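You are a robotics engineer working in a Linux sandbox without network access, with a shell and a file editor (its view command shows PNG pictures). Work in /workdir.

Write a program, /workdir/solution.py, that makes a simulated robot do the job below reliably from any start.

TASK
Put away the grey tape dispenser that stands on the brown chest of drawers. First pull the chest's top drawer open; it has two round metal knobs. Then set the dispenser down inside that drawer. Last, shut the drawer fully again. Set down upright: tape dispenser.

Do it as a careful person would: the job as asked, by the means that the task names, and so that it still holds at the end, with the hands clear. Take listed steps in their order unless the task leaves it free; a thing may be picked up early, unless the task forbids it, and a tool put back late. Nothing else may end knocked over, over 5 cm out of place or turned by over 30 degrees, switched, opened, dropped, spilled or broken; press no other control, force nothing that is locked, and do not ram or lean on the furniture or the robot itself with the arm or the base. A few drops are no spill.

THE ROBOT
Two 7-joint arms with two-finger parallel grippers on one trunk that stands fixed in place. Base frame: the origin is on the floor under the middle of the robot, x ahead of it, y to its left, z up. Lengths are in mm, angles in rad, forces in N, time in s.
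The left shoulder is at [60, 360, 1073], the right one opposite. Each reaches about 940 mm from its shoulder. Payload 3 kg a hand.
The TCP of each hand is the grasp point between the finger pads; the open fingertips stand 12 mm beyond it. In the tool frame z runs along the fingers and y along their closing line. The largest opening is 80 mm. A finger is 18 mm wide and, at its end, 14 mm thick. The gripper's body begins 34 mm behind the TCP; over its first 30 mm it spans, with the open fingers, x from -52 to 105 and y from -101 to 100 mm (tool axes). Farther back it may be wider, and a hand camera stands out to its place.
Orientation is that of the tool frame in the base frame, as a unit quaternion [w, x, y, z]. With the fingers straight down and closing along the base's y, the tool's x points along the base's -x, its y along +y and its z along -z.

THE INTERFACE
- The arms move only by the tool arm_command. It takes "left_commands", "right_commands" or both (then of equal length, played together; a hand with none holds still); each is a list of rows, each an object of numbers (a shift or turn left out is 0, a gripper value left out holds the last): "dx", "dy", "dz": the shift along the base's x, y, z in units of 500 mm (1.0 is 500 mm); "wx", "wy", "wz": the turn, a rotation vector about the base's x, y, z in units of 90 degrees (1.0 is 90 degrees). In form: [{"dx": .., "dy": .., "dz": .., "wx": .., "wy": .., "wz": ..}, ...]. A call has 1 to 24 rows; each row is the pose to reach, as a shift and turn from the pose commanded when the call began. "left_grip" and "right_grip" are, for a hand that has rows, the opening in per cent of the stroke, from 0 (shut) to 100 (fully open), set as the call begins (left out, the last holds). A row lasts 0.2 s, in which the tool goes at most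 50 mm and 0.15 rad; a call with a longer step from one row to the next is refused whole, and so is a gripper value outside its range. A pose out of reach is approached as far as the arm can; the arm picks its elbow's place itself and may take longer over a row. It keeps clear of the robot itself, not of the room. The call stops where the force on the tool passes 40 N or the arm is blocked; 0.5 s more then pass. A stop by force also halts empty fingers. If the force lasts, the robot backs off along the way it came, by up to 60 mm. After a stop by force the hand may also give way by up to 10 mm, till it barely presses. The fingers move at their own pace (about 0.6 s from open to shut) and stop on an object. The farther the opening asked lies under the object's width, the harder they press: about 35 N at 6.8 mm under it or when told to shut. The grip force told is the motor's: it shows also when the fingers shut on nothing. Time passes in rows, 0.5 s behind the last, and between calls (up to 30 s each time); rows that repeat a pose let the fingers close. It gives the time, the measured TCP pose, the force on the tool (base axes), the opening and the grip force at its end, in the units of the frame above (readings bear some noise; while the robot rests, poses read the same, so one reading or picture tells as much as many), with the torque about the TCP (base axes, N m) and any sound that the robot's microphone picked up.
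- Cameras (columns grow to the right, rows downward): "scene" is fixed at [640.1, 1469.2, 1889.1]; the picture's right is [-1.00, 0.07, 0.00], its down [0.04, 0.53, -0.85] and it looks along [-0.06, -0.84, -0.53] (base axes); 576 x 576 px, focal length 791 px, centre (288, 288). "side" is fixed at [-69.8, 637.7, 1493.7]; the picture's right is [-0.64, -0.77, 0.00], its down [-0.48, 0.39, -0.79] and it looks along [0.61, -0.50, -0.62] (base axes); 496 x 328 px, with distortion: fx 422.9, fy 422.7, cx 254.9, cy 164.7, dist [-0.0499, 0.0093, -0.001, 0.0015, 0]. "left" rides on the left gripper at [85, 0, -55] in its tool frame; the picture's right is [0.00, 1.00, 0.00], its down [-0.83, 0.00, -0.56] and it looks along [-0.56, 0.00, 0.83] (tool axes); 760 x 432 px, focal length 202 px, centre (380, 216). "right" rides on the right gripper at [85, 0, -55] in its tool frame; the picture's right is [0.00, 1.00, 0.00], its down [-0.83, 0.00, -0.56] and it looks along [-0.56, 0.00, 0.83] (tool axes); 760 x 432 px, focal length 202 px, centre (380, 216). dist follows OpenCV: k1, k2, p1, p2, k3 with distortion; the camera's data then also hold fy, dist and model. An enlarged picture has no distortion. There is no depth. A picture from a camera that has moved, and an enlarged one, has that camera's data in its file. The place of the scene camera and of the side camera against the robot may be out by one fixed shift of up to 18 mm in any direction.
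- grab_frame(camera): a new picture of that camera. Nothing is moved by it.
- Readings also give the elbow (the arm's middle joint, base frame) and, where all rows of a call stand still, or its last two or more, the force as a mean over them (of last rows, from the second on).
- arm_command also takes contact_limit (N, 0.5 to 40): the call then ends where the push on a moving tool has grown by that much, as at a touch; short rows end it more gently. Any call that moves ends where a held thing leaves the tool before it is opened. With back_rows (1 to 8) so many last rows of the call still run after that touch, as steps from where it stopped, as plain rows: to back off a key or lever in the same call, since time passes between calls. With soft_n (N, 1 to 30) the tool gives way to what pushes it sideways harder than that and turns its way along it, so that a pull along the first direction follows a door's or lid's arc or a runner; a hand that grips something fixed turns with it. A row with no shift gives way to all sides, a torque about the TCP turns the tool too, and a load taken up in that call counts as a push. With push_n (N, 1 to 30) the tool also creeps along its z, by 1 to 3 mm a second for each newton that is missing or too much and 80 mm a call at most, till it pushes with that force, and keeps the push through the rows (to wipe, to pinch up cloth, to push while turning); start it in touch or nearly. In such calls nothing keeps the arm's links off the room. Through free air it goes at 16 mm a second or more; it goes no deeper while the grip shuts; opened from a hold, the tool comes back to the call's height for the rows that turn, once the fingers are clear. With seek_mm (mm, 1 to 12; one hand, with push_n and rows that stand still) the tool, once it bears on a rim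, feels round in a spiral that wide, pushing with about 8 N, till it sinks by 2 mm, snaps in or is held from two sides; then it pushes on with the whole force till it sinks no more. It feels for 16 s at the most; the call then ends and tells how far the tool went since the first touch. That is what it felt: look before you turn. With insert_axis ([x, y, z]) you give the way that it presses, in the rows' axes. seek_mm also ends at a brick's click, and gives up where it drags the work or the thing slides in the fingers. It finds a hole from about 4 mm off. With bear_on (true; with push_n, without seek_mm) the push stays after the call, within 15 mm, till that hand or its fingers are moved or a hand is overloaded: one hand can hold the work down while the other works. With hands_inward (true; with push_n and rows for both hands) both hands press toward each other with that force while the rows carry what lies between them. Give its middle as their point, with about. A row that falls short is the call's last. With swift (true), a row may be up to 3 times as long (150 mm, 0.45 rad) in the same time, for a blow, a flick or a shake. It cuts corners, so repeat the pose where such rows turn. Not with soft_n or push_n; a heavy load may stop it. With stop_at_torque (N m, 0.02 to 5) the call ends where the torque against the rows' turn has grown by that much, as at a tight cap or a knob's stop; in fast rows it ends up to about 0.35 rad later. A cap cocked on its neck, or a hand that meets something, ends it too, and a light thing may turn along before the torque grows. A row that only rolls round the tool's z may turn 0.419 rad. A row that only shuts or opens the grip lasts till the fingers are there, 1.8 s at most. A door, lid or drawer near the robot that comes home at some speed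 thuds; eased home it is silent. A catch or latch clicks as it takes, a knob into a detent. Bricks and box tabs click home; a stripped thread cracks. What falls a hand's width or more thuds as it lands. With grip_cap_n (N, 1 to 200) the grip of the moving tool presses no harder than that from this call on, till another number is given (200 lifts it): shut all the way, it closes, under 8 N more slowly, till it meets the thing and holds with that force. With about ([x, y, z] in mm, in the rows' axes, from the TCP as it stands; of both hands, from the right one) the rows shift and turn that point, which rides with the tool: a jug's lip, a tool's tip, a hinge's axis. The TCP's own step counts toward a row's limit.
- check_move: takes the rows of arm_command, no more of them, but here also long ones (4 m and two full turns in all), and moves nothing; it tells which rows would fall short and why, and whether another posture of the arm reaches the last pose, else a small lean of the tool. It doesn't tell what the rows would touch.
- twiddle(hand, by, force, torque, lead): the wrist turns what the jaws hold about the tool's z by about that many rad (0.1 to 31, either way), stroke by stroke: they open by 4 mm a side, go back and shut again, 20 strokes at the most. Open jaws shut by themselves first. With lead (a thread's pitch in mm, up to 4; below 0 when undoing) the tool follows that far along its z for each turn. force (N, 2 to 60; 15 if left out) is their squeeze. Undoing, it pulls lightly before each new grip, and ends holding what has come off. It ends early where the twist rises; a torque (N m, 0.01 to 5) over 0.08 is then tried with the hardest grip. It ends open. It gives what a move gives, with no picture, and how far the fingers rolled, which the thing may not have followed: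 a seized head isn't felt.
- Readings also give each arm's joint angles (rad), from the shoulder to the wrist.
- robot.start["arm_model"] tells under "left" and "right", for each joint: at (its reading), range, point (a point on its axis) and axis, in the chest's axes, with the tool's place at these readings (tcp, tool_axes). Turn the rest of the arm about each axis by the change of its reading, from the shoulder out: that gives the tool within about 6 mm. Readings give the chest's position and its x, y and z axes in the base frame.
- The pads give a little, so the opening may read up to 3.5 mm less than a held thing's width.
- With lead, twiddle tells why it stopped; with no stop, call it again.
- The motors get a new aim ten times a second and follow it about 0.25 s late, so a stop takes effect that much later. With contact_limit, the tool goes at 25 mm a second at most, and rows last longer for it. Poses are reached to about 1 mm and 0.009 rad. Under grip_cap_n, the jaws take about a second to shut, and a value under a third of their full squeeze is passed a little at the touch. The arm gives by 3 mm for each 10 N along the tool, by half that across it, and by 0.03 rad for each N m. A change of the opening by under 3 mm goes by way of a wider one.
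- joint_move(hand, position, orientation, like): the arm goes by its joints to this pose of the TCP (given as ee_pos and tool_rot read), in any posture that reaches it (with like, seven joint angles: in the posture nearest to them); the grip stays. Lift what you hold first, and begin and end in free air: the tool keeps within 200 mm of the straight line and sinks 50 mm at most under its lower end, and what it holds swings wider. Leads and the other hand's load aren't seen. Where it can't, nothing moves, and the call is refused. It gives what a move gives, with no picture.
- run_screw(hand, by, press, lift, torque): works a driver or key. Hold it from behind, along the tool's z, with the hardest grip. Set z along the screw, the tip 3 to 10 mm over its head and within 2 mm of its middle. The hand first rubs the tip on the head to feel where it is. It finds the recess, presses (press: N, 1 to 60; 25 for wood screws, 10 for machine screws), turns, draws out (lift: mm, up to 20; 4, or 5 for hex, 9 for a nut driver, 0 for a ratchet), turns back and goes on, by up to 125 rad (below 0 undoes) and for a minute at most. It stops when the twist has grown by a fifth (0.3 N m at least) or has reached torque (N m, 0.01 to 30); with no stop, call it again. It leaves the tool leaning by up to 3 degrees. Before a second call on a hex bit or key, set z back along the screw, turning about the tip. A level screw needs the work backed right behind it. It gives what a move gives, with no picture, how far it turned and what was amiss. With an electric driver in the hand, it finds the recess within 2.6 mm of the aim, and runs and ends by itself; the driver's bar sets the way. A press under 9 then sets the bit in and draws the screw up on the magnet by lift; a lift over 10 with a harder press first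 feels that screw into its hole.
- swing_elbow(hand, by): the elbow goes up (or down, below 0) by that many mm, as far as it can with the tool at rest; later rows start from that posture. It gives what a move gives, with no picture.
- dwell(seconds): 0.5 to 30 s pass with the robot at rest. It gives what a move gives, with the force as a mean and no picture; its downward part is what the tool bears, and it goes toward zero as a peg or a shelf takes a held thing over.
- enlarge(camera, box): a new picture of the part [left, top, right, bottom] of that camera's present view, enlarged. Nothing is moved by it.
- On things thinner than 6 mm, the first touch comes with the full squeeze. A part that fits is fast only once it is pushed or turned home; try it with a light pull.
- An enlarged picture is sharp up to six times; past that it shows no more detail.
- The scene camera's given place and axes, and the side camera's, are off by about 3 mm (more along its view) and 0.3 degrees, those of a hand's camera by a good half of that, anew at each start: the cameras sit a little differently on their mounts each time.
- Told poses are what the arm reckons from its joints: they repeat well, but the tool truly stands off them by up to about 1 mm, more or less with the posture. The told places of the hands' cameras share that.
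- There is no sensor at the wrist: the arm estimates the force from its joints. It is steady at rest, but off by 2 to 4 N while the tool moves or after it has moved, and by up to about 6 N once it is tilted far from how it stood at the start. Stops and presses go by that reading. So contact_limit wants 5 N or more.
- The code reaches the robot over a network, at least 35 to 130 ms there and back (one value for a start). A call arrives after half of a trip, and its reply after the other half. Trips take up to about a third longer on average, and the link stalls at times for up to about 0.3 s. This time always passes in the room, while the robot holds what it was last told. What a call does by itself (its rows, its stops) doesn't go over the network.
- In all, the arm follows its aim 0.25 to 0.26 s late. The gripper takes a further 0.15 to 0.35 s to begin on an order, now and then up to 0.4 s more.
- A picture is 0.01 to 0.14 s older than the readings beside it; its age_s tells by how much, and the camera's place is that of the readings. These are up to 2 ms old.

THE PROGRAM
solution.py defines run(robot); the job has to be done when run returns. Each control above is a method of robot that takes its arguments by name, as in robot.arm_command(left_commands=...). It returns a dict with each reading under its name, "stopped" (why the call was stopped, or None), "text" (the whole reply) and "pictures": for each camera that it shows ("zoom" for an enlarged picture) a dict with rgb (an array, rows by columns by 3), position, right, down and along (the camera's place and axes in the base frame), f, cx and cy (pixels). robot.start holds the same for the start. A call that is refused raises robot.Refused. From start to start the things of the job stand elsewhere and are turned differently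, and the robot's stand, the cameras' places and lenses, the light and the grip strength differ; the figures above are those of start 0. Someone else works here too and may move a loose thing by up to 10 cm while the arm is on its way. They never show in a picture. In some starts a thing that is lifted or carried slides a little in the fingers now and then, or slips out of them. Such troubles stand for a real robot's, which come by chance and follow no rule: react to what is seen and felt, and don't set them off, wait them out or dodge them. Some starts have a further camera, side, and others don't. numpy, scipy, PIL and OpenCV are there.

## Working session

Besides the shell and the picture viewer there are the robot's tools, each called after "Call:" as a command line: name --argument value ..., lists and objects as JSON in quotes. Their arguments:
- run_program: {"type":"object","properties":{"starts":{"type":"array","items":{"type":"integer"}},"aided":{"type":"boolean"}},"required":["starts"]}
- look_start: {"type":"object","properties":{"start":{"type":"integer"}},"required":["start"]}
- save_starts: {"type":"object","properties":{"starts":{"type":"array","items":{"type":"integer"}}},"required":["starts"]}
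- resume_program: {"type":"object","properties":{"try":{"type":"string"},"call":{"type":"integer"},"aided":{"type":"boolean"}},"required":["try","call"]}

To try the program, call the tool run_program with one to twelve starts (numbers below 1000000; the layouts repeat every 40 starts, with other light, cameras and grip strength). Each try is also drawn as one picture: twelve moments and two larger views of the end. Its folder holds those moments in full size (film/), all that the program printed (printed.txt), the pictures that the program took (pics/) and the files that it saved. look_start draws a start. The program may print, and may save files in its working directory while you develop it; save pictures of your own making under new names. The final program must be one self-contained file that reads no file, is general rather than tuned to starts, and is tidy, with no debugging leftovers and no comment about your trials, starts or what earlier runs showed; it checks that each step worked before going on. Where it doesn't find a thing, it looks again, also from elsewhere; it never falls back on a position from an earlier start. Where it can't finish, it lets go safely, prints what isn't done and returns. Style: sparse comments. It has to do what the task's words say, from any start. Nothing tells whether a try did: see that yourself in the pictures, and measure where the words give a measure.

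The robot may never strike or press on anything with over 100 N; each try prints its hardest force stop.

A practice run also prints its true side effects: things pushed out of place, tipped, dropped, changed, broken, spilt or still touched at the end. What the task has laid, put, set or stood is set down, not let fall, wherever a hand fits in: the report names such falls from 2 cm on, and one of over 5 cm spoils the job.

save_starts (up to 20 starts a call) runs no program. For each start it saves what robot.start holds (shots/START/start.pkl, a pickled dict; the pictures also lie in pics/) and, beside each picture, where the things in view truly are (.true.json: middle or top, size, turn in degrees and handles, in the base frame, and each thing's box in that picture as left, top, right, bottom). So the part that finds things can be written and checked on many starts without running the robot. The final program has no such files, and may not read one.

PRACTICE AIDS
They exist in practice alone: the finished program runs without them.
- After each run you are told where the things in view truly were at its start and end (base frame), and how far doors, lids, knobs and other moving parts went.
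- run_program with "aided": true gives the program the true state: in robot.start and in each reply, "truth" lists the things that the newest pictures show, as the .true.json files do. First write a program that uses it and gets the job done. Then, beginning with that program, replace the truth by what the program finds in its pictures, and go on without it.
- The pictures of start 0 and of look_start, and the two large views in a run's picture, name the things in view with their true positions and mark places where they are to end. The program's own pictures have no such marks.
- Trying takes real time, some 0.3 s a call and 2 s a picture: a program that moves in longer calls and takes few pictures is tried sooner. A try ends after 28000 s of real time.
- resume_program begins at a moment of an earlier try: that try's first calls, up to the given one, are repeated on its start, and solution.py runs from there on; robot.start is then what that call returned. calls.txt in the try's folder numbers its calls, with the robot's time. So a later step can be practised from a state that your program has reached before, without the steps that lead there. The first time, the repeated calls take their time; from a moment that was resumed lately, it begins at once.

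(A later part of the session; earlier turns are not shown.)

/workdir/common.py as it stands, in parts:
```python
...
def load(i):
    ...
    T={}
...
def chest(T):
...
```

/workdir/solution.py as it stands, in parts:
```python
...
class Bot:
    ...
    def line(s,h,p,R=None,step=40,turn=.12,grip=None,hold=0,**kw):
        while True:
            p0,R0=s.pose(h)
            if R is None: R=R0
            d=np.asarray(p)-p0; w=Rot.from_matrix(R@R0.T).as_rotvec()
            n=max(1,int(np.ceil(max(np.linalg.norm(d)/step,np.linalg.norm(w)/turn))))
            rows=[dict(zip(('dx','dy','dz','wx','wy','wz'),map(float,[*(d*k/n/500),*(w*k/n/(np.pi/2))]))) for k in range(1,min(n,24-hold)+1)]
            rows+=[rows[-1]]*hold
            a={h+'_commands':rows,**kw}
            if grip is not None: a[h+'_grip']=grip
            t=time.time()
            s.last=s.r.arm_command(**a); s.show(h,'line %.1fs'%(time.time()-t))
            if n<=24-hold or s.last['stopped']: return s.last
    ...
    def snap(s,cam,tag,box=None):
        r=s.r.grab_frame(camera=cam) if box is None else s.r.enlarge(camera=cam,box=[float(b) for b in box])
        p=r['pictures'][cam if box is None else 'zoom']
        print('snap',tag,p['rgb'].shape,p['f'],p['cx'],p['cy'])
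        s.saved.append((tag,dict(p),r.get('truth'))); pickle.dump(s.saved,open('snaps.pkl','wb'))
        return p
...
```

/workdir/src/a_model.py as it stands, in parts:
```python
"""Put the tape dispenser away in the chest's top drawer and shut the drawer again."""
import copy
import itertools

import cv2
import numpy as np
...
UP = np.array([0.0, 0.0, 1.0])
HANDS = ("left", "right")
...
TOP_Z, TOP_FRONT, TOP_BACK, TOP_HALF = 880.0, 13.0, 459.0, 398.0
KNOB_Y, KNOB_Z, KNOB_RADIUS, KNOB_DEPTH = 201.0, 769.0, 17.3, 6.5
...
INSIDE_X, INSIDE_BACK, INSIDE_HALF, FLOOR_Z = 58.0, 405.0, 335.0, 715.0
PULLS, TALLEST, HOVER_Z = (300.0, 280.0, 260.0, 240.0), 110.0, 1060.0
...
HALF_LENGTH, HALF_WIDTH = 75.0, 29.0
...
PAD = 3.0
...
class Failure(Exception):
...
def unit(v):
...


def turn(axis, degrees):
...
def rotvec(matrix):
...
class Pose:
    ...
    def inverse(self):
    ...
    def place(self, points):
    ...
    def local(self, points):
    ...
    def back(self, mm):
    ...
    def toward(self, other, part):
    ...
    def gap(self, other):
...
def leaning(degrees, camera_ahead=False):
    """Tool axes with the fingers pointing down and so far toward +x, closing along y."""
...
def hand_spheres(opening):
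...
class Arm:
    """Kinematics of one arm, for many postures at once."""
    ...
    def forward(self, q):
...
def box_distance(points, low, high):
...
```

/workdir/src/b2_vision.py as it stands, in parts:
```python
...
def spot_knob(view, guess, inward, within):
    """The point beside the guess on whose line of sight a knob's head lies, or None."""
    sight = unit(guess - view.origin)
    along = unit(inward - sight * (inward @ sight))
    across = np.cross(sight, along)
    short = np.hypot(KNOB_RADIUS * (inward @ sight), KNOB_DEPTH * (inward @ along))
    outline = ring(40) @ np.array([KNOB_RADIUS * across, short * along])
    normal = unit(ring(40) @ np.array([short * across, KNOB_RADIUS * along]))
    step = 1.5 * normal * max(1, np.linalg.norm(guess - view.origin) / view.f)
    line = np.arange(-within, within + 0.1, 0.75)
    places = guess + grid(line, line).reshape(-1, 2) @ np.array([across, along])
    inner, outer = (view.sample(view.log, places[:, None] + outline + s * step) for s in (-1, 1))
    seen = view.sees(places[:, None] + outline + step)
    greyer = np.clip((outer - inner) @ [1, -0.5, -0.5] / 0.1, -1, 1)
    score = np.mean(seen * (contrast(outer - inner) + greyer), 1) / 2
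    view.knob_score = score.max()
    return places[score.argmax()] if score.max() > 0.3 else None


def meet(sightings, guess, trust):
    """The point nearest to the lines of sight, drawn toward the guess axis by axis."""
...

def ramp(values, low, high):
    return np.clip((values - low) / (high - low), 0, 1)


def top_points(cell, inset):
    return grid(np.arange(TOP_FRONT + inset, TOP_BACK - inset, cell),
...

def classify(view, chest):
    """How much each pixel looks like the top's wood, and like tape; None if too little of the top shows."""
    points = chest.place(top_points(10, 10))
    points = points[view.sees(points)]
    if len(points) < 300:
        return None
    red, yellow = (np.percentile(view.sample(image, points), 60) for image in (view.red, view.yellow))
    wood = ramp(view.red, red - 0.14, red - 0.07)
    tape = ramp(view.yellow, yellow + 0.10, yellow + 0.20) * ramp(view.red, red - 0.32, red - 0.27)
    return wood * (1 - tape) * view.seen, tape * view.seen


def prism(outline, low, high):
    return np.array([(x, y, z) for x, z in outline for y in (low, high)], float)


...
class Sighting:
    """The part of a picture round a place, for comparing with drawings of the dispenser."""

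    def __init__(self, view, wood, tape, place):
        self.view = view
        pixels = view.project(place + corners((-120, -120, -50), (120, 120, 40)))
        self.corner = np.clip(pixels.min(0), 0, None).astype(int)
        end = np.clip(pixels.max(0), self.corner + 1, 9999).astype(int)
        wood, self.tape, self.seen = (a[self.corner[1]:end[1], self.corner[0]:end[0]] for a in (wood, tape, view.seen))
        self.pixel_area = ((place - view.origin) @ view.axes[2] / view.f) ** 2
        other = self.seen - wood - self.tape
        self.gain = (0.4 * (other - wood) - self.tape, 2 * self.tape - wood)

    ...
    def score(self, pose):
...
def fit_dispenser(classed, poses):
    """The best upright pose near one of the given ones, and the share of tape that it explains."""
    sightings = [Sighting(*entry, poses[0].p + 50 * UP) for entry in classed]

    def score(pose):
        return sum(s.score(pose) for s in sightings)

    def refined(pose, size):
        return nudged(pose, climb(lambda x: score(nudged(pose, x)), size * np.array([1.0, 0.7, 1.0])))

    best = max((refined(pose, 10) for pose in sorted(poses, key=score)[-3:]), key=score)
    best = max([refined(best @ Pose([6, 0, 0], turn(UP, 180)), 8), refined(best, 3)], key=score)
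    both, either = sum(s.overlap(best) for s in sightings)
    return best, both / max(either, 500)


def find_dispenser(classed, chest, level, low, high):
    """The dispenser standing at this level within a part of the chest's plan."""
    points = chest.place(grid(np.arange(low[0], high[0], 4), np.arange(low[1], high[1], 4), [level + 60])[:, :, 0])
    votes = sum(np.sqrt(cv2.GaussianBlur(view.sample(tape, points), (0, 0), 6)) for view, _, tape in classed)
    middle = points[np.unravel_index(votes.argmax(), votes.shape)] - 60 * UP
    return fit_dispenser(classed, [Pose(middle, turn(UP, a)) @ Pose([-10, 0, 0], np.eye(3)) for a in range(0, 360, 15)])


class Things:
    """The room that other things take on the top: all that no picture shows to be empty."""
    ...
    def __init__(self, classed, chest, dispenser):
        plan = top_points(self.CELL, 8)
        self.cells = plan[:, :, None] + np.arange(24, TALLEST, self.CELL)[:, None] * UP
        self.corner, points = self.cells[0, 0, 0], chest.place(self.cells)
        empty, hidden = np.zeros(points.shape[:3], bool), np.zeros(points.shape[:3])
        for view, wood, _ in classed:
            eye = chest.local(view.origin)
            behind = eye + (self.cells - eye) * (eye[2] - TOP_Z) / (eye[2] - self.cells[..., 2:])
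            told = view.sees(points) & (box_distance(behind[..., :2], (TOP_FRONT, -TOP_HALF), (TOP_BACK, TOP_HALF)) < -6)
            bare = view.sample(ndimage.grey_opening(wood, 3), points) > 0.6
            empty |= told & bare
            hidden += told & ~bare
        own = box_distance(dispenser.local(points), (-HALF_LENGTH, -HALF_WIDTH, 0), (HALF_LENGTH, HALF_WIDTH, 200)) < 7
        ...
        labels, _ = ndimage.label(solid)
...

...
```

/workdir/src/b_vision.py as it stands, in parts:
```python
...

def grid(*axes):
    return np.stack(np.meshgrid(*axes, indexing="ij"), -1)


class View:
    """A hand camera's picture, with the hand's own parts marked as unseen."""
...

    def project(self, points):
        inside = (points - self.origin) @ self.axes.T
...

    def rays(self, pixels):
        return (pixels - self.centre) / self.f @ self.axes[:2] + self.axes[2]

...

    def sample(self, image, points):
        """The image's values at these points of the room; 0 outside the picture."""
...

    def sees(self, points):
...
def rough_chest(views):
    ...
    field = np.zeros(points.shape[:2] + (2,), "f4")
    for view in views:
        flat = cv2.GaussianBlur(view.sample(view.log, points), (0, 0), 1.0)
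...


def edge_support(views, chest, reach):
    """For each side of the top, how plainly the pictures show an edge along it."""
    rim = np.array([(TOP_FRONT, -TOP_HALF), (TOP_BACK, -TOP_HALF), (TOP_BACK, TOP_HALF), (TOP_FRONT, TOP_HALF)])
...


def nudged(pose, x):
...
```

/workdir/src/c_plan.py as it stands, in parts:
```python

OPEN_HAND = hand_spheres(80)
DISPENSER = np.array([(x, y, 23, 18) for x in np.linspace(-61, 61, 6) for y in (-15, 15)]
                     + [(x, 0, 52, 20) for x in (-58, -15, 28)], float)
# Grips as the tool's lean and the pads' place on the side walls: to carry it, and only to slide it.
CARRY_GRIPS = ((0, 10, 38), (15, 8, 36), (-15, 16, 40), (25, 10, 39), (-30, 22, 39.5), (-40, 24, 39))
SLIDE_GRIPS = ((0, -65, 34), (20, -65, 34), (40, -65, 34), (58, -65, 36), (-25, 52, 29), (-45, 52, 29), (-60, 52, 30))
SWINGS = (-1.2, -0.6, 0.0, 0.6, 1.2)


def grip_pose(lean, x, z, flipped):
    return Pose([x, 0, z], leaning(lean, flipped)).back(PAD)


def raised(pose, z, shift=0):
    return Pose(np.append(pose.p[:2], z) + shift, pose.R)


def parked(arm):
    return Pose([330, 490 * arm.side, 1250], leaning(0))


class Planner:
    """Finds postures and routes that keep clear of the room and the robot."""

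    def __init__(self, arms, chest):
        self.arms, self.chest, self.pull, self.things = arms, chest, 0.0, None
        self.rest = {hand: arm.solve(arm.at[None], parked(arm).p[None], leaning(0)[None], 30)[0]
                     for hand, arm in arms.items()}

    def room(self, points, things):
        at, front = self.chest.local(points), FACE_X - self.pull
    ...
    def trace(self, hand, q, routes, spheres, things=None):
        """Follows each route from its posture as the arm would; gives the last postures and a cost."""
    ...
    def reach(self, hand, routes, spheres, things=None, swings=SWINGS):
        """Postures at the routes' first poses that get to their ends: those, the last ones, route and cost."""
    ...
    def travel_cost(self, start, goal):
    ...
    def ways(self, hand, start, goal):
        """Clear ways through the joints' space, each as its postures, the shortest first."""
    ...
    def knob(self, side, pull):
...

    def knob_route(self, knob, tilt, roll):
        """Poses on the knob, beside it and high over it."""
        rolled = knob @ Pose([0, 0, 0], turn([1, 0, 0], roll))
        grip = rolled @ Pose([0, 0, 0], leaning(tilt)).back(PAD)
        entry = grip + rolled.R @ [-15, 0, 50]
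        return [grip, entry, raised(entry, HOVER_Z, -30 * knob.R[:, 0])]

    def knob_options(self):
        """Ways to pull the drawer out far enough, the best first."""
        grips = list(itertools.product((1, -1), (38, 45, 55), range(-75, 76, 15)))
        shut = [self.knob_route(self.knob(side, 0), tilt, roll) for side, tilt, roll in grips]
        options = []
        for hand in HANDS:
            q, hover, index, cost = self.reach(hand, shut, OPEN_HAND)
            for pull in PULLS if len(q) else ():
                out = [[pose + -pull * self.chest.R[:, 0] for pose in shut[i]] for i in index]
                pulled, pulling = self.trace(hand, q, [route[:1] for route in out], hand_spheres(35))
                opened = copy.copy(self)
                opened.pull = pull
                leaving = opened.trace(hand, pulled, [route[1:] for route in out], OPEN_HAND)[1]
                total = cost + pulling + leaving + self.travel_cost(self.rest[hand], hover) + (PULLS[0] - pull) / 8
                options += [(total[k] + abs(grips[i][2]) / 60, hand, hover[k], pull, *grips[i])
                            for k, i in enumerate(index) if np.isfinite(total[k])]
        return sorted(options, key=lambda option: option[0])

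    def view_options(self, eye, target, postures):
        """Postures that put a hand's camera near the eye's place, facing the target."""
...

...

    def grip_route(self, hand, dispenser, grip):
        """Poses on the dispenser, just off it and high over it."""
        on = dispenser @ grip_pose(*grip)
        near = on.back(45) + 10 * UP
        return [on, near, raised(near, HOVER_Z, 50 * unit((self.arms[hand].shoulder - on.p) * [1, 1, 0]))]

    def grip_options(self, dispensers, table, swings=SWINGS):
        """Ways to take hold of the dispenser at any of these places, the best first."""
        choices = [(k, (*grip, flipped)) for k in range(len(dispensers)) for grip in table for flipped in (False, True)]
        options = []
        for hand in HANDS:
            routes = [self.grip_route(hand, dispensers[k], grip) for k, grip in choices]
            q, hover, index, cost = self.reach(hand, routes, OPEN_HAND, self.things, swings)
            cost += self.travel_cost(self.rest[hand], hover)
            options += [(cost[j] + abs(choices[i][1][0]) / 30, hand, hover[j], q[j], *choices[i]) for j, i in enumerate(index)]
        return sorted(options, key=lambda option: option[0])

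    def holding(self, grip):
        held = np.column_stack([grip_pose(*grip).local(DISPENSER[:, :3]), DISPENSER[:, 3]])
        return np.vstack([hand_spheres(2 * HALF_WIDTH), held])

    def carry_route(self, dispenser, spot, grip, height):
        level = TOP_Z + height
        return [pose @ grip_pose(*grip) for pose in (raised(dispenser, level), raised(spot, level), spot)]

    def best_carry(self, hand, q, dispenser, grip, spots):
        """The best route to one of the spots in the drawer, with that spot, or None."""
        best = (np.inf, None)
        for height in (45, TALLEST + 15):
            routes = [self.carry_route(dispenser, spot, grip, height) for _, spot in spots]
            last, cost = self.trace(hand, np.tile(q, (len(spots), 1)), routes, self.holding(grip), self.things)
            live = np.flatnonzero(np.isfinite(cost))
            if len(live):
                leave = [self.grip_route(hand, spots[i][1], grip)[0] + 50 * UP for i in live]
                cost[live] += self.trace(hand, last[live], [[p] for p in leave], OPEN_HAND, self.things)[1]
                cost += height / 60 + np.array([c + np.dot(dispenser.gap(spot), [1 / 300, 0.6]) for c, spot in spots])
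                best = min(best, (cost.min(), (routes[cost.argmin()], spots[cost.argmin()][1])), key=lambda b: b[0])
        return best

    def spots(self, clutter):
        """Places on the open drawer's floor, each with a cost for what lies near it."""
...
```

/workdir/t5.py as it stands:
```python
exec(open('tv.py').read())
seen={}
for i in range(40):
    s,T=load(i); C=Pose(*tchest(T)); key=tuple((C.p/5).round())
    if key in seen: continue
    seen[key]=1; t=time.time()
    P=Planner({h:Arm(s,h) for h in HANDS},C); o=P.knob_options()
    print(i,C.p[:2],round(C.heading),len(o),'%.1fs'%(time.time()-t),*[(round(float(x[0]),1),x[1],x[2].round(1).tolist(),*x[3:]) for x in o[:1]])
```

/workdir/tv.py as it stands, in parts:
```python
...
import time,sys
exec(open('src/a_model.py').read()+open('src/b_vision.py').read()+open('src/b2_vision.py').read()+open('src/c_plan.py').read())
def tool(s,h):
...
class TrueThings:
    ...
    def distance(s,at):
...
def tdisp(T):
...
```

```bash
cd /workdir; python - <<'E'
s=open('src/c_plan.py').read()
a=s.index('OPEN_HAND ='); b=s.index('def raised')
s=s[:a]+'''OPEN_HAND = hand_spheres(80)
DISPENSER = np.array([(x, y, 36, 18) for x in np.linspace(-61, 61, 6) for y in (-15, 15)], float)
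SWINGS = (-1.2, -0.6, 0.0, 0.6, 1.2)


class Grip(NamedTuple):
    """The tool's lean along the dispenser, the pads' place on its sides, and the tool's lean across it."""
    lean: float
    x: float
    z: float
    flipped: bool = False
    roll: float = 0.0

    @property
    def pose(self):
        R = turn([1, 0, 0], self.roll) @ leaning(self.lean, self.flipped)
        return Pose([self.x, 0, self.z + abs(self.roll) / 4], R).back(PAD)


def both_ways(table, rolls=(0,)):
    return [Grip(*row, flipped, roll) for row in table for flipped in (False, True) for roll in rolls]


# Near its middle it can be carried; by an end it can only be slid.
CARRY_GRIPS = both_ways([(0, 10, 38), (15, 8, 36), (-15, 16, 40), (25, 10, 39), (-30, 22, 39.5), (-40, 24, 39)])
ENDS = [(lean, -65, 35) for lean in (0, 20, 40, 58)] + [(lean, 53, 29) for lean in (-22, -32, -45, -60)]
SLIDE_GRIPS = (CARRY_GRIPS + both_ways(ENDS), both_ways(ENDS, (-22, -15, -8, 8, 15, 22)))


'''+s[b:]
a=s.index('    def knob_route'); b=s.index('    def view_options')
s=s[:a]+'''    def knob_route(self, knob, tilt, roll):
        """Poses on the knob, beside it, above the drawer's front and high over it."""
        rolled = knob @ Pose([0, 0, 0], turn([1, 0, 0], roll))
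        on = rolled @ Pose([0, 0, 0], leaning(tilt, camera_ahead=tilt > 60)).back(PAD)
        beside, out = on + rolled.R @ [-15, 0, 50], -self.chest.local(knob.p)[0]
        return [on, beside, raised(beside, 910), raised(beside, HOVER_Z, (out / 3 - 30) * knob.R[:, 0])]

    def knob_options(self):
        """Ways to pull the drawer out far enough, the best first."""
        holds = list(itertools.product((1, -1), (37, 45, 55, 63, 72), range(-60, 61, 15)))
        options = []
        for hand in HANDS:
            shut = [self.knob_route(self.knob(side, 0), *rest) for side, *rest in holds]
            q, hover, index, cost = self.reach(hand, shut, OPEN_HAND)
            for pull in PULLS if len(q) else ():
                out = [self.knob_route(self.knob(side, pull), *rest) for side, *rest in holds]
                pulled, pulling = self.trace(hand, q, [out[i][:1] for i in index], hand_spheres(35))
                opened = copy.copy(self)
                opened.pull = pull
                leaving = opened.trace(hand, pulled, [out[i][1:] for i in index], OPEN_HAND)[1]
                total = cost + pulling + leaving + self.travel_cost(self.rest[hand], hover) + (PULLS[0] - pull) / 12
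                options += [(total[k] + abs(holds[i][2]) / 60, hand, hover[k], pull, *holds[i])
                            for k, i in enumerate(index) if np.isfinite(total[k])]
        return sorted(options, key=lambda option: option[0])

'''+s[b:]
a=s.index('    def grip_route')
s=s[:a]+'''    def grip_route(self, hand, dispenser, grip):
        """Poses on the dispenser, just off it and high over it."""
        on = dispenser @ grip.pose
        near = on.back(45) + 10 * UP
        return [on, near, raised(near, HOVER_Z, 50 * unit((self.arms[hand].shoulder - on.p) * [1, 1, 0]))]

    def grip_options(self, dispensers, grips, swings=SWINGS):
        """Ways to take hold of the dispenser at any of these places, the best first."""
        choices = list(itertools.product(range(len(dispensers)), grips))
        awkward = np.array([abs(grip.lean) / 25 + abs(grip.roll) / 5 for _, grip in choices])
        options = []
        for hand in HANDS:
            routes = [self.grip_route(hand, dispensers[k], grip) for k, grip in choices]
            q, hover, index, cost = self.reach(hand, routes, OPEN_HAND, self.things, swings)
            cost += self.travel_cost(self.rest[hand], hover) + awkward[index]
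            options += [(cost[j], hand, hover[j], q[j], *choices[i]) for j, i in enumerate(index)]
        return sorted(options, key=lambda option: option[0])

    def holding(self, grip):
        held = np.column_stack([grip.pose.local(DISPENSER[:, :3]), DISPENSER[:, 3]])
        return np.vstack([hand_spheres(2 * HALF_WIDTH), held])

    def spots(self, grip):
        """Places on the open drawer's floor that hand and dispenser can be lowered to."""
        spheres, spots = self.holding(grip), []
        for heading in range(0, 360, 15):
            at = (Pose([0, 0, FLOOR_Z], turn(UP, heading)) @ grip.pose).place(spheres[:, :3])
            x, radii = (values[at[:, 2] - spheres[:, 3] < TOP_Z - 15] for values in (at[:, 0], spheres[:, 3]))
            first, last = INSIDE_X - self.pull - (x - radii).min(), TOP_FRONT - (x + radii).max()
            places = (first + last) / 2 + np.array([0, -20, 20] if last - first > 70 else [0])
            spots += [self.chest @ Pose([x, y, FLOOR_Z], turn(UP, heading))
                      for x in places for y in range(-210, 211, 70) if last - first > 6]
        return spots

    def carry_route(self, dispenser, spot, grip, height):
        """Poses of the hand: lifted, over the spot, on it, over it again and high up."""
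        lifted, over = (raised(pose, TOP_Z + height) @ grip.pose for pose in (dispenser, spot))
        return [lifted, over, spot @ grip.pose, over, raised(over, max(HOVER_Z, over.p[2]))]

    def carry_options(self, dispenser, clutter):
        """Ways to carry the dispenser into the drawer, the best first."""
        options, tried = [], set()
        for cost, hand, hover, q, _, grip in self.grip_options([dispenser], CARRY_GRIPS):
            spots = self.spots(grip)
            if (hand, grip) in tried or not spots or (options and len(tried) >= 4):
                continue
            tried.add((hand, grip))
            cost += np.array([clutter(spot) + np.dot(dispenser.gap(spot), [1 / 300, 0.6]) for spot in spots])
            for height in (45, TALLEST + 15):
                routes = [self.carry_route(dispenser, spot, grip, height) for spot in spots]
                total = cost + self.trace(hand, np.tile(q, (len(spots), 1)), routes, self.holding(grip), self.things)[1]
                if np.isfinite(total.min()):
                    options.append((total.min() + height / 50, hand, hover, grip, spots[total.argmin()], height))
        return sorted(options, key=lambda option: option[0])

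    def slide_options(self, dispenser):
        """Ways to slide the dispenser over the top to where it can be picked up."""
        def free(pose):
            body = self.chest.local(pose.place(DISPENSER[:, :3]))
            inside = -box_distance(body[:, :2], (TOP_FRONT, -TOP_HALF), (TOP_BACK, TOP_HALF)).max()
            return min(inside - 5, self.things.distance(body).min() - 18)

        moves = itertools.product((-130, -65, 0, 65, 130), (-100, -50, 0, 50, 100), (-35, 0, 35))
        goals = [goal for goal in (nudged(dispenser, move) for move in moves if any(move)) if free(goal) > 12
                 and min(free(dispenser.toward(goal, t)) for t in (0.2, 0.4, 0.6, 0.8)) > min(8, free(dispenser) - 3)]
        if not goals:
            return []
        after = np.array([min(np.linalg.norm(goal.p - arm.shoulder) for arm in self.arms.values()) / 30 for goal in goals])
        for cost, *_, k, _ in self.grip_options(goals, CARRY_GRIPS[:8], (0.0,)):
            after[k] = min(after[k], 2 * cost)
        after += [np.dot(dispenser.gap(goal), [1 / 150, 1]) for goal in goals]
        options = []
        for grips in SLIDE_GRIPS:
            for cost, hand, hover, q, _, grip in self.grip_options([dispenser], grips)[:12]:
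                routes = [self.grip_route(hand, goal, grip._replace(roll=0)) for goal in goals]
                total = cost + after + self.trace(hand, np.tile(q, (len(goals), 1)), routes, OPEN_HAND, self.things)[1]
                if np.isfinite(total.min()):
                    options.append((total.min(), hand, hover, grip, goals[total.argmin()]))
            if options:
                break
        return sorted(options, key=lambda option: option[0])
'''
open('src/c_plan.py','w').write(s)
s=open('src/a_model.py').read()
s=s.replace('import itertools\n','import itertools\nfrom typing import NamedTuple\n')
open('src/a_model.py','w').write(s)
E
cat > t6.py <<'E'
exec(open('tv.py').read())
for i in map(int,sys.argv[1:]):
    s,T=load(i); C=Pose(*tchest(T)); t=time.time()
    P=Planner({h:Arm(s,h) for h in HANDS},C); P.things=TrueThings(T,C); P.pull=260 if C.p[0]<540 and C.p[1]>-100 else 290
    D=tdisp(T); out=f'{i}'
    for k in range(3):
        o=P.carry_options(D,lambda p:0)
        if o:
            c,hand,hover,grip,spot,h=o[0]; e=C.inverse()@spot
            out+=f' carry {hand} {tuple(grip)} {c:.1f} h={h} to {e.p[:2].round()} {e.heading:.0f}'; break
        so=P.slide_options(D)
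        if not so: out+=f' NO SLIDE'; break
        e=D.inverse()@so[0][4]; out+=f' slide {so[0][0]:.1f} {so[0][1]} {tuple(so[0][3])} {e.p[:2].round()} {e.heading:.0f};'; D=so[0][4]
    print(out,'%.1fs'%(time.time()-t),flush=True)
E
export OMP_NUM_THREADS=1 OPENBLAS_NUM_THREADS=1; python t6.py $(seq 0 39) > /tmp/a.txt & python t5.py > /tmp/b.txt; wait; cat /tmp/a.txt /tmp/b.txt
```

```text
0 carry right (0, 10, 38, False, 0) 4.5 h=45 to [-101.  210.] 45 3.9s
1 slide 19.9 left (-22, 53, 29, False, -22) [ 0. 50.] 35; carry right (-30, 22, 39.5, False, 0) 5.6 h=45 to [-127.   70.] 75 6.6s
2 carry right (0, 10, 38, False, 0) 4.2 h=45 to [-82. 210.] -30 6.5s
3 carry right (0, 10, 38, False, 0) 4.3 h=45 to [-82. 210.] 0 4.3s
4 carry right (-40, 24, 39, True, 0) 8.5 h=45 to [-70.   0.] -120 2.8s
5 carry left (-40, 24, 39, False, 0) 9.1 h=45 to [-70. 210.] -120 1.8s
6 carry left (25, 10, 39, False, 0) 5.9 h=45 to [-128.    0.] -135 4.8s
7 carry left (0, 10, 38, True, 0) 3.9 h=45 to [-125. -140.] 30 6.8s
8 carry right (-30, 22, 39.5, False, 0) 5.9 h=45 to [-76.   0.] 135 3.8s
9 slide 7.3 left (0, -65, 35, True, 0) [ -0. -50.] 0; carry left (15, 8, 36, False, 0) 5.5 h=45 to [-78. 140.] -45 6.6s
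10 carry right (0, 10, 38, False, 0) 4.6 h=45 to [-82. 140.] 30 6.5s
11 carry right (-40, 24, 39, False, 0) 7.5 h=45 to [-70.  70.] 120 3.8s
12 carry right (-30, 22, 39.5, True, 0) 6.2 h=45 to [-76.  70.] -120 3.5s
13 carry right (-40, 24, 39, False, 0) 9.0 h=45 to [-149.   70.] 60 2.5s
14 carry right (-15, 16, 40, False, 0) 4.6 h=45 to [-110.  -70.] -90 6.2s
15 slide 8.2 left (20, -65, 35, False, 0) [-65.  50.] 0; carry left (25, 10, 39, True, 0) 5.9 h=45 to [-104.  210.] 15 7.5s
16 carry right (25, 10, 39, True, 0) 5.6 h=45 to [-124.    0.] -120 5.4s
17 carry right (25, 10, 39, True, 0) 6.6 h=45 to [-95.  70.] -60 5.5s
18 slide 10.9 right (40, -65, 35, True, 0) [  0. 100.] 0; carry right (15, 8, 36, False, 0) 4.6 h=45 to [-78. -70.] 45 7.5s
19 carry left (0, 10, 38, True, 0) 3.4 h=45 to [-114.  -70.] 60 6.0s
20 carry right (-15, 16, 40, False, 0) 7.1 h=45 to [-84. 210.] 180 2.2s
21 carry left (0, 10, 38, False, 0) 3.7 h=45 to [-99. -70.] -15 7.1s
22 slide 7.6 right (20, -65, 35, False, 0) [-130.  -50.] -35; carry right (0, 10, 38, False, 0) 4.6 h=45 to [-82. 210.] -30 8.6s
23 carry left (-40, 24, 39, False, 0) 5.7 h=45 to [-70. 140.] -120 3.4s
24 slide 5.1 right (0, -65, 35, False, 0) [-65. -50.] -0; carry right (0, 10, 38, False, 0) 4.3 h=45 to [-84. 210.] -15 6.9s
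25 carry right (-40, 24, 39, False, 0) 9.3 h=45 to [-149.    0.] 60 2.7s
26 slide 40.7 right (-45, 53, 29, False, -8) [ 65. -50.] 35; carry right (-40, 24, 39, False, 0) 8.6 h=45 to [-149.   -0.] 60 4.8s
27 slide 13.9 right (58, -65, 35, True, 0) [-65.  50.] 0; carry left (0, 10, 38, False, 0) 5.5 h=45 to [-99. 210.] 15 6.7s
28 carry left (-30, 22, 39.5, True, 0) 7.5 h=45 to [-143.   70.] 45 3.6s
29 carry right (0, 10, 38, True, 0) 4.6 h=45 to [-102.  210.] -45 4.2s
30 carry right (-15, 16, 40, False, 0) 5.9 h=45 to [-73. 140.] 135 2.4s
31 carry left (-30, 22, 39.5, False, 0) 6.6 h=45 to [-78. 210.] -150 3.4s
32 slide 7.0 right (20, -65, 35, False, 0) [-130.  -50.] -35; carry right (0, 10, 38, False, 0) 4.5 h=45 to [-82.  70.] -30 8.7s
33 carry right (0, 10, 38, True, 0) 4.6 h=45 to [-107.  210.] -105 5.2s
34 carry left (0, 10, 38, False, 0) 3.9 h=45 to [-105. -140.] -165 4.5s
35 slide 7.2 left (20, -65, 35, False, 0) [ -65. -100.] 0; carry right (0, 10, 38, True, 0) 4.0 h=45 to [-82.   0.] -135 9.4s
36 carry left (25, 10, 39, True, 0) 7.2 h=45 to [-104.  210.] -0 3.4s
37 carry right (-30, 22, 39.5, False, 0) 6.0 h=45 to [-127.    0.] 75 4.2s
38 carry right (-40, 24, 39, False, 0) 6.4 h=45 to [-149.    0.] 60 4.0s
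39 carry right (25, 10, 39, False, 0) 6.6 h=45 to [-93. -70.] 30 4.1s
0 [535. -50.] 0 177 6.3s (6.4, 'right', [1.3, 0.2, -0.2, 2.0, -1.4, 0.8, -1.1], 280.0, 1, 63, 0)
1 [ 767. -152.] 45 2005 7.1s (4.0, 'right', [0.2, 0.2, 0.0, 2.1, 1.5, 1.1, -1.0], 300.0, 1, 45, 60)
2 [ 585. -100.] 0 927 7.0s (3.0, 'right', [0.9, 0.2, 0.0, 2.1, -1.8, 0.9, -0.9], 300.0, 1, 72, 0)
4 [696.5 -11. ] 45 2951 9.0s (3.2, 'right', [0.5, 0.5, -0.4, 1.7, 1.5, 0.6, -1.7], 300.0, -1, 55, 0)
6 [767. -11.] 45 3041 7.3s (3.2, 'left', [0.8, 0.2, -0.1, 2.1, -1.2, 1.2, -1.0], 300.0, 1, 63, 0)
7 [550. 485.] 90 1787 5.2s (3.6, 'left', [0.4, -0.2, -0.1, 2.5, -0.9, 1.8, -1.5], 300.0, 1, 63, 45)
8 [635. -50.] 0 1195 7.4s (3.2, 'right', [0.9, 0.4, -0.0, 1.8, -1.7, 0.8, -1.0], 300.0, 1, 72, 0)
9 [ 802.5 -117. ] 45 1839 5.9s (3.8, 'right', [0.4, 0.3, -0.0, 1.9, 1.4, 0.9, -1.0], 300.0, 1, 45, 45)
11 [ 585. -200.] 0 1502 6.6s (3.1, 'left', [0.8, 0.1, 0.0, 2.2, -1.6, 0.8, -1.3], 300.0, 1, 63, 15)
12 [838.  -81.5] 45 2125 5.8s (3.3, 'right', [0.7, 0.4, -0.2, 1.8, 1.3, 0.7, -1.0], 300.0, 1, 45, 30)
14 [ 535. -550.] 0 1554 5.5s (2.9, 'right', [-0.7, 0.0, -0.2, 2.2, 1.1, 0.9, -1.5], 300.0, -1, 45, 15)
15 [767. -81.] 45 2580 7.3s (4.1, 'left', [0.9, -0.0, -0.2, 2.3, -1.6, 0.7, -3.2], 300.0, 1, 45, -45)
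16 [ 732. -117.] 45 1904 7.3s (3.4, 'right', [0.2, 0.5, -0.2, 1.6, 1.8, 0.8, 1.1], 300.0, -1, 72, 0)
17 [ 635. -250.] 0 2194 7.3s (2.9, 'left', [1.0, 0.2, -0.2, 2.1, -1.9, 0.7, -0.9], 300.0, 1, 72, 0)
19 [650. 435.] 90 1802 5.0s (2.9, 'left', [0.3, -0.2, 0.1, 2.5, -1.0, 1.5, -0.8], 300.0, 1, 63, 0)
23 [600. 435.] 90 2039 6.0s (3.1, 'left', [0.6, -0.3, -0.1, 2.5, -0.9, 1.7, -1.0], 300.0, 1, 63, 15)
32 [585.   0.] 0 710 6.7s (4.4, 'right', [0.9, 0.3, -0.0, 1.9, -1.8, 0.6, -0.4], 300.0, 1, 63, 30)
36 [732. -46.] 45 2988 8.1s (3.7, 'right', [0.4, 0.6, -0.4, 1.6, 1.9, 0.8, 1.1], 300.0, -1, 72, 0)
```

```bash
cd /workdir; python - <<'E'
s=open('src/b2_vision.py').read()
a=s.index('def classify'); b=s.index('def prism')
s=s[:a]+'''def wood_colour(views, chest):
    points = chest.place(top_points(10, 10))
    samples = np.vstack([view.sample(np.dstack([view.red, view.yellow]), points)[view.sees(points)] for view in views])
    return np.percentile(samples, 60, axis=0) if len(samples) > 300 else None


'''+s[b:]
s=s.replace('''    def __init__(self, view, wood, tape, place):''','''    def __init__(self, view, place):''')
s=s.replace('for a in (wood, tape, view.seen))','for a in (view.wood, view.tape, view.seen))')
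s=s.replace('Sighting(*entry, poses[0].p + 50 * UP) for entry in classed','Sighting(view, poses[0].p + 50 * UP) for view in views')
s=s.replace('view.sample(tape, points), (0, 0), 6)) for view, _, tape in classed','view.sample(view.tape, points), (0, 0), 6)) for view in views')
s=s.replace('for view, wood, _ in classed','for view in views').replace('grey_opening(wood, 3)','grey_opening(view.wood, 3)').replace('classed','views')
s=s.replace('    view.knob_score = score.max()\n','')
s=s.replace('''def ramp(values, low, high):
    return np.clip((values - low) / (high - low), 0, 1)


''','')
s+='''

class Clutter:
    """What lies on the open drawer's floor, as a cost for standing the dispenser somewhere."""
    CELL = 3.0

    def __init__(self, views, chest, pull):
        low, high = (INSIDE_X - pull, -INSIDE_HALF), (TOP_FRONT, INSIDE_HALF)
        cells = grid(np.arange(low[0], high[0] + 30, self.CELL), np.arange(low[1], high[1], self.CELL), [FLOOR_Z + 3])[:, :, 0]
        self.chest, self.corner, points = chest, cells[0, 0], chest.place(cells)
        marks, looks = np.zeros(cells.shape[:2]), np.zeros(cells.shape[:2])
        for view in views:
            eye = chest.local(view.origin)
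            rim = eye + (cells - eye) * (eye[2] - TOP_Z) / (eye[2] - FLOOR_Z)
            told = view.sees(points) & (box_distance(rim[..., :2], low, high) < -4) & (box_distance(cells[..., :2], low, (999, high[1])) < -6)
            flat = view.sample(view.log, points)
            edges = np.linalg.norm(np.dstack([ndimage.morphological_gradient(flat[..., c], 3) for c in range(3)]), axis=-1)
            marks, looks = marks + told * (edges > 0.25), looks + told
        self.marked = ndimage.binary_opening(marks > 0.4 * looks, np.ones((2, 2)))
        self.field = ndimage.distance_transform_edt(np.pad(~self.marked, (0, 1), constant_values=True)) * self.CELL

    def __call__(self, spot):
        foot = self.chest.local(spot.place(grid(np.linspace(-75, 75, 16), np.linspace(-29, 29, 7), [0])))
        at = np.clip((foot - self.corner)[..., :2] / self.CELL, 0, np.array(self.marked.shape) - 1).astype(int)
        gaps = self.field[at[..., 0], at[..., 1]]
        return 3 * ramp(-gaps.min(), -30, -5) + 20 * ramp(np.sum(gaps < 4), 0, 3)
'''
open('src/b2_vision.py','w').write(s)
s=open('src/b_vision.py').read()
s=s.replace('''def grid(''','''def ramp(values, low, high):
    return np.clip((values - low) / (high - low), 0, 1)


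def grid(''')
s=s.replace('''    def project(self, points):''','''    def classify(self, red, yellow):
        """Rates each pixel as wood and as tape, given the colour of the chest's top."""
        self.tape = self.seen * ramp(self.yellow - yellow, 0.10, 0.20) * ramp(self.red - red, -0.32, -0.27)
        self.wood = self.seen * ramp(self.red - red, -0.14, -0.07) * (1 - self.tape)

    def project(self, points):''')
a=s.index('    def rays('); b=s.index('    def sample(')
s=s[:a]+s[b:]
open('src/b_vision.py','w').write(s)
E
cat > src/d_job.py <<'E'


class Body:
    """The robot's controls, in poses and millimetres."""

    def __init__(self, robot):
        self.robot, self.state = robot, dict(robot.start)
        self.arms = {hand: Arm(robot.start, hand) for hand in HANDS}

    def call(self, control, **arguments):
        try:
            reply = getattr(self.robot, control)(**arguments)
        except self.robot.Refused as refusal:
            raise Failure(f"{control} was refused: {refusal}") from None
        self.state.update(reply)
        return reply

    def pose(self, hand):
        return Pose(self.state[f"{hand}_ee_pos"], Rotation.from_quat(np.roll(self.state[f"{hand}_tool_rot"], -1)).as_matrix())

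    def joints(self, hand):
        return np.array(self.state[f"{hand}_joint angles"])

    def force(self, hand):
        return np.array(self.state[f"{hand}_force"])

    def opening(self, hand):
        return self.state[f"{hand}_opening"]

    def view(self, hand):
        picture = self.call("grab_frame", camera=hand)["pictures"][hand]
        return View(picture, self.pose(hand), self.opening(hand))

    def grip(self, hand, percent):
        self.call("arm_command", **{f"{hand}_commands": [{}], f"{hand}_grip": percent})
        return self.opening(hand)

    def glide(self, hand, goal, step=30, **options):
        """Goes straight to the goal, easing in and out; tells why it stopped on the way, or None."""
        start = self.pose(hand)
        far, angle = start.gap(goal)
        count = int(np.pi / 2 * max(far, 260 * angle) / step) + 1
        if count > 24:
            return self.glide(hand, start.toward(goal, 0.5), step, **options) or self.glide(hand, goal, step, **options)
        whole = np.append((goal.p - start.p) / 500, rotvec(goal.R @ start.R.T) / (np.pi / 2))
        parts = (1 - np.cos(np.pi * np.arange(1, count + 1) / count)) / 2
        rows = [dict(zip(("dx", "dy", "dz", "wx", "wy", "wz"), (part * whole).tolist())) for part in parts]
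        return self.call("arm_command", **{f"{hand}_commands": rows}, **options)["stopped"]

    def move(self, hand, goal, step=30, **options):
        stopped = self.glide(hand, goal, step, **options)
        far, angle = self.pose(hand).gap(goal)
        if far > 6 or angle > 0.06:
            raise Failure(f"the {hand} hand stayed {far:.0f} mm from its goal ({stopped or 'out of reach'})")

    def swing(self, hand, goal):
        """Goes by the joints, in stages short enough to keep to the straight way."""
        start = self.joints(hand)
        count = int(np.max(np.abs(goal - start) / [0.9, 0.7, 0.9, 0.7, 1.2, 1.0, 1.8])) + 1
        for q in np.linspace(start, goal, count + 1)[1:]:
            p, R = self.arms[hand].forward(q[None])[:2]
            reply = self.call("joint_move", hand=hand, position=p[0].tolist(), like=q.tolist(),
                              orientation=np.roll(Rotation.from_matrix(R[0]).as_quat(), 1).tolist())
            if reply["stopped"]:
                raise Failure(f"the {hand} arm was stopped: {reply['stopped']}")


class Job(Body):
    GIVE = 0.15

    def __init__(self, robot):
        super().__init__(robot)
        self.planner, self.wood, self.hold, self.dispenser = None, {}, None, None

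    def find_chest(self):
        views = {hand: [View(self.robot.start["pictures"][hand], self.pose(hand), self.opening(hand))] for hand in HANDS}
        for ahead, inward, spin in ((0, 0, 0), (150, 120, 35), (150, 120, -35)):
            for hand, arm in self.arms.items():
                if ahead:
                    self.move(hand, Pose(parked(arm).p + [ahead, -arm.side * inward, 60], turn(UP, spin) @ leaning(0)))
                    views[hand].append(self.view(hand))
                self.move(hand, parked(arm), 45, **{f"{hand}_grip": 100})
                if not ahead:
                    views[hand].append(self.view(hand))
            chest, support = find_chest(sum(views.values(), []))
            self.wood = {hand: wood_colour(views[hand], chest) for hand in HANDS}
            if np.sort(support)[1] > 0.3 and support.min() > 0.15 and all(c is not None for c in self.wood.values()):
                self.planner = Planner(self.arms, chest)
                return
        raise Failure("the chest was not found")

    def look(self, hand):
        view = self.view(hand)
        view.classify(*self.wood[hand])
        return view

    def travel(self, hand, goal):
        """Brings one arm to a posture in free air, after the other has made room."""
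        for name in HANDS:
            if name != hand and np.abs(self.joints(name) - self.planner.rest[name][0]).max() > 0.3:
                self.travel_alone(name, self.planner.rest[name][0])
        self.travel_alone(hand, goal)

    def travel_alone(self, hand, goal):
        trouble = Failure(f"the {hand} arm has no clear way")
        for attempt in range(3):
            way = next(itertools.islice(self.planner.ways(hand, self.joints(hand), goal), 8 * attempt, None), None)
            try:
                for q in way or ():
                    self.swing(hand, q)
            except Failure as failure:
                trouble = failure
            if np.abs(self.joints(hand) - goal).max() < 0.25:
                return
        raise trouble

    def travel_to_any(self, options):
        """Goes to the first option's posture that can be reached, and gives the rest of that option."""
        trouble = Failure("there is no way to reach it")
        for _, hand, posture, *rest in options[:6]:
            try:
                self.travel(hand, posture)
                return (hand, *rest)
            except Failure as failure:
                trouble = failure
        raise trouble

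    def sight_knob(self, hand, guess, sightings):
        view = self.view(hand)
        point = spot_knob(view, guess.p, guess.R[:, 0], 22)
        if point is not None:
            sightings.append((view.origin, point))
        return Pose(meet(sightings, guess, (0.02, 0.001, 0.4)), guess.R)

    def take_knob(self):
        hand, side, tilt, roll = self.hold
        knob, sightings = self.planner.knob(side, self.planner.pull), []
        for stage in (3, 2, 1):
            self.move(hand, self.planner.knob_route(knob, tilt, roll)[stage], 30 if stage > 1 else 15)
            if stage > 1 or True:
                knob = self.sight_knob(hand, knob, sightings)
        if not sightings:
            raise Failure("the knob was not seen")
        self.move(hand, self.planner.knob_route(knob, tilt, roll)[0], 10, contact_limit=12)
        unloaded = self.force(hand)
        if abs(self.grip(hand, 0) - 2 * KNOB_RADIUS) > 5:
            raise Failure("the fingers missed the knob")
        return knob, unloaded

    def leave_knob(self):
        hand, side, tilt, roll = self.hold
        self.grip(hand, 100)
        for pose in self.planner.knob_route(self.planner.knob(side, self.planner.pull), tilt, roll)[1:]:
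            self.move(hand, pose, 20 if pose.p[2] < 900 else 30)

    def slide_drawer(self, goal):
        """Takes the drawer by its knob to the goal; to shut it, on till it bears."""
        hand, side = self.hold[:2]
        try:
            knob, unloaded = self.take_knob()
            inward, start, began = knob.R[:, 0], self.pose(hand), self.planner.pull
            if not began:
                self.planner.chest += (knob.p - self.planner.knob(side, 0).p) * [1, 1, 0]
            else:
                began = self.planner.pull = -self.planner.chest.local(knob.p)[0]
            stops = np.linspace(began, max(goal, 14), 1 + int(np.ceil(abs(goal - began) / 100)))
            for stop in [*stops, *([] if goal else [-10])]:
                push = self.force(hand) - unloaded
                aside = self.GIVE * (push - inward * (push @ inward))
                options = dict(contact_limit=20) if stop < 0 else {}
                stopped = self.glide(hand, self.pose(hand) + (aside + (self.planner.pull - stop) * inward), 14, **options)
                self.planner.pull = began - (self.pose(hand).p - start.p) @ inward
                if stopped or self.opening(hand) < KNOB_RADIUS:
                    break
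        finally:
            self.leave_knob()

    def open_drawer(self):
        options = self.planner.knob_options()
        hand, pull, *rest = self.travel_to_any(options)
        self.hold = (hand, *rest)
        for _ in range(4):
            try:
                self.slide_drawer(pull)
            except Failure as failure:
                print("Trying again:", failure)
            if self.planner.pull > pull - 8:
                self.over_knob = self.joints(hand)
                return
        raise Failure("the drawer would not open")

    def shut_drawer(self):
        self.travel(self.hold[0], self.over_knob)
        for _ in range(4):
            try:
                self.slide_drawer(0)
            except Failure as failure:
                print("Trying again:", failure)
            if self.planner.pull < 3:
                return
        raise Failure("the drawer would not shut")

    def look_from(self, eye, target):
        postures = {hand: self.joints(hand) for hand in HANDS}
        chest = self.planner.chest
        return self.look(*self.travel_to_any(self.planner.view_options(chest.place(eye), chest.place(target), postures)))

    def survey(self):
        """Finds the dispenser, the things round it and what lies in the drawer."""
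        chest, pull = self.planner.chest, self.planner.pull
        sides = sorted((-170, 250), key=lambda y: np.linalg.norm(self.pose(self.hold[0]).p - chest.place([0, y, 1000])))
        views = [self.look_from((30 - pull / 2, y, 1190), (60, y / 2, 850)) for y in sides]
        plan = (TOP_FRONT, -TOP_HALF), (TOP_BACK, TOP_HALF)
        dispenser, fit = find_dispenser(views, chest, TOP_Z, *plan)
        over = chest.local(dispenser.p) if fit > 0.3 else np.array([230, 0, TOP_Z])
        views.append(self.look_from(over + (0, 40, 340), over + (60, 40, 0)))
        dispenser, fit = find_dispenser(views, chest, TOP_Z, *plan)
        if fit < 0.4:
            raise Failure("the dispenser was not found")
        self.planner.things = Things(views, chest, dispenser)
        return dispenser, Clutter(views, chest, pull)

    def take_dispenser(self, hand, dispenser, grip):
        for stage in (2, 1):
            self.move(hand, self.planner.grip_route(hand, dispenser, grip)[stage], 20)
            seen, fit = fit_dispenser([self.look(hand)], [dispenser])
            if fit < 0.4 or np.any(np.array(dispenser.gap(seen)) > (15, 0.2)):
                raise Failure("the dispenser is no longer where it was")
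            dispenser = seen
        self.move(hand, dispenser @ grip.pose, 10, contact_limit=10)
        if abs(self.grip(hand, 0) - 2 * HALF_WIDTH) > 6:
            raise Failure("the fingers missed the dispenser")
        return dispenser

    def let_go(self, hand):
        self.grip(hand, 100)
        if self.pose(hand).p[2] < HOVER_Z - 20:
            self.glide(hand, self.pose(hand) + 45 * UP, 15)
            shift = 50 * unit((self.arms[hand].shoulder - self.pose(hand).p) * [1, 1, 0]) * (self.pose(hand).p[2] > TOP_Z)
            self.glide(hand, raised(self.pose(hand), HOVER_Z, shift))

    def slide(self, dispenser):
        hand, grip, goal = self.travel_to_any(self.planner.slide_options(dispenser))
        try:
            self.take_dispenser(hand, dispenser, grip)
            self.move(hand, goal @ grip._replace(roll=0).pose, 8)
        finally:
            self.let_go(hand)

    def carry(self, dispenser, options):
        hand, grip, spot, height = self.travel_to_any(options)
        try:
            dispenser = self.take_dispenser(hand, dispenser, grip)
            lifted, over, down = self.planner.carry_route(dispenser, spot, grip, height)[:3]
            for pose, step in ((lifted, 12), (over, 22), (down + 35 * UP, 16)):
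                self.move(hand, pose, step)
                self.look(hand)
                if self.opening(hand) < 2 * HALF_WIDTH - 8:
                    raise Failure("the dispenser slipped out of the fingers")
            self.glide(hand, down + -5 * UP, 8, contact_limit=12)
        finally:
            self.let_go(hand)
        seen, fit = fit_dispenser([self.look(hand)], [spot])
        return fit > 0.4

    def put_away(self):
        for _ in range(8):
            try:
                dispenser, clutter = self.survey()
                options = self.planner.carry_options(dispenser, clutter)
                if not options:
                    self.slide(dispenser)
                elif self.carry(dispenser, options) or True:
                    return
            except Failure as failure:
                print("Trying again:", failure)
        raise Failure("the dispenser could not be put into the drawer")


def run(robot):
    job = Job(robot)
    steps = [("find the chest", job.find_chest), ("open the drawer", job.open_drawer),
             ("set the dispenser down in it", job.put_away), ("shut the drawer", job.shut_drawer)]
    for done, (_, step) in enumerate(steps):
        try:
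            step()
        except Failure as failure:
            print(f"Stopped: {failure}. Not done: {', '.join(name for name, _ in steps[done:])}.")
            return
    print("The dispenser stands in the top drawer, and the drawer is shut.")
E
cat > src/z_dev.py <<'E'


# ---- development only
import pickle as _pk, time as _tm
np.set_printoptions(suppress=True, linewidth=220, precision=1)
_LOG = []
_TRUTH = {}
_call = Body.call
def _c(self, control, **a):
    try:
        r = _call(self, control, **a)
    except Failure as f:
        print('   !!', f); raise
    for t in r.get('truth') or []: _TRUTH[t['name']] = t
    h = a.get('hand') or a.get('camera') or ('left' if 'left_commands' in a else 'right')
    if control == 'grab_frame':
        _LOG.append(dict(hand=h, picture=dict(r['pictures'][h]), p=self.pose(h).p, R=self.pose(h).R, opening=self.opening(h), truth=r.get('truth'), clock=r['clock']))
        t = [t for t in r.get('truth') or [] if t['name'] == 'tape dispenser']
        print('  %.1f view#%d %s' % (r['clock'], len(_LOG) - 1, h), *[(x['centre'], x['yaw'], x['tilt'], x['foot_top_z']) for x in t])
    else:
        extra = {k: v for k, v in a.items() if k.endswith('grip') or k == 'contact_limit'}
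        print('  %.1f %s %s' % (r['clock'], control[:5], h[0]), self.pose(h).p, 'F', self.force(h), 'op', self.opening(h), 'q', self.joints(h), np.round(a['like'], 1) if 'like' in a else '', extra or '', r['stopped'] or '', 'SHORT' if 'short' in r['text'] or 'reach' in r['text'] else '')
        if r['stopped'] or 'sound' in r['text']: print('     TEXT', [l for l in r['text'].split('\n') if not l.startswith(('left_', 'right_', 'chest', 'clock'))])
    return r
Body.call = _c
def _show(v):
    if isinstance(v, Pose): return '<%s %.1f>' % (v.p, v.heading)
    if isinstance(v, (tuple, list)) and not isinstance(v, Grip): return '(' + ', '.join(_show(x) for x in v[:7]) + ')'
    if isinstance(v, np.ndarray): return str(np.round(v, 2).tolist())
    if isinstance(v, float): return '%.2f' % v
    return str(v)[:70]
def _wrap(owner, name, first=False):
    f = owner[name] if isinstance(owner, dict) else getattr(owner, name)
    def g(*a, **k):
        t = _tm.process_time(); r = f(*a, **k)
        print('*', name, _show((len(r), r[0]) if first and r else r), '%.1fs' % (_tm.process_time() - t)); return r
    if isinstance(owner, dict): owner[name] = g
    else: setattr(owner, name, g)
for _n in ('find_chest', 'spot_knob', 'fit_dispenser'): _wrap(globals(), _n)
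for _n in ('knob_options', 'carry_options', 'slide_options'): _wrap(Planner, _n, True)
for _n in ('take_knob',): _wrap(Job, _n)
_init = Job.__init__
def _i(self, robot):
    _init(self, robot); globals()['_JOB'] = self
Job.__init__ = _i
_run = run
def run(robot):
    try:
        _run(robot)
    finally:
        P = _JOB.planner
        _pk.dump(dict(log=_LOG, wood=_JOB.wood, chest=P and (P.chest.p, P.chest.R)), open('log.pkl', 'wb'))
E
cat > build.sh <<'E'
#!/bin/bash
cd /workdir; cat src/a_model.py src/b_vision.py src/b2_vision.py src/c_plan.py src/d_job.py > /tmp/sol.py
[ "$1" = dev ] && cat src/z_dev.py >> /tmp/sol.py
python -c "import ast;ast.parse(open('/tmp/sol.py').read())" && cp /tmp/sol.py solution.py; wc -l solution.py
E
chmod +x build.sh; ./build.sh dev
```

```text
1056 solution.py
```

Call:
run_program --starts '[2]' --aided true

```text
start 2: the program crashed; ended at 4 s after 2 calls; force stops 0; side effects: none; picture: runs/007_start2/film.png
truly, at the start (base frame, mm): top supply chest drawer middle [755.0, -100.0, 749.0], slid to 0.0 (shut 0.0, open 343.0); tape dispenser middle [751.0, -163.0, 916.0], turned -33.0 degrees; mug middle [747.0, 131.0, 927.0], turned -160.0 degrees; hole punch lever middle [920.0, 0.0, 938.0], turned to -0.0 degrees (shut 0.0, open 16.0); hole punch middle [920.0, 10.0, 899.0], turned 0.0 degrees
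truly, at the end (base frame, mm): top supply chest drawer middle [755.0, -100.0, 749.0], slid to 0.0 (shut 0.0, open 343.0); tape dispenser middle [751.0, -163.0, 916.0], turned -33.0 degrees
truly, parts that move: top supply chest drawer slides from 0 (shut) to 343 (open) mm: 0 at the start, 0 to 0 on the way, 0 at the end; hole punch lever turns from 0 (shut) to 16 (open) degrees: -0 at the start, -0 to -0 on the way, -0 at the end
  3.6 arm_c l [ 329.9  490.3 1249.8] F [-0.8 -0.5  0.7] op 80.0 q [-0.1 -0.8 -0.2  2.3 -0.2  1.6 -0.3]  {'left_grip': 100}  
Traceback (most recent call last):
  File "solution.py", line 1053, in run
    _run(robot)
    ~~~~^^^^^^^
  File "solution.py", line 1000, in run
    step()
    ~~~~^^
  File "solution.py", line 798, in find_chest
    views[hand].append(self.view(hand))
                       ~~~~~~~~~^^^^^^
  File "solution.py", line 745, in view
    picture = self.call("grab_frame", camera=hand)["pictures"][hand]
              ~~~~~~~~~^^^^^^^^^^^^^^^^^^^^^^^^^^^
  File "solution.py", line 1021, in _c
    _LOG.append(dict(hand=h, picture=dict(r['pictures'][h]), p=self.pose(h).p, R=self.pose(h).R, opening=self.opening(h), truth=r.get('truth'), clock=r['clock']))
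                                                                                                                                                      ~^^^^^^^^^
KeyError: 'clock'
```

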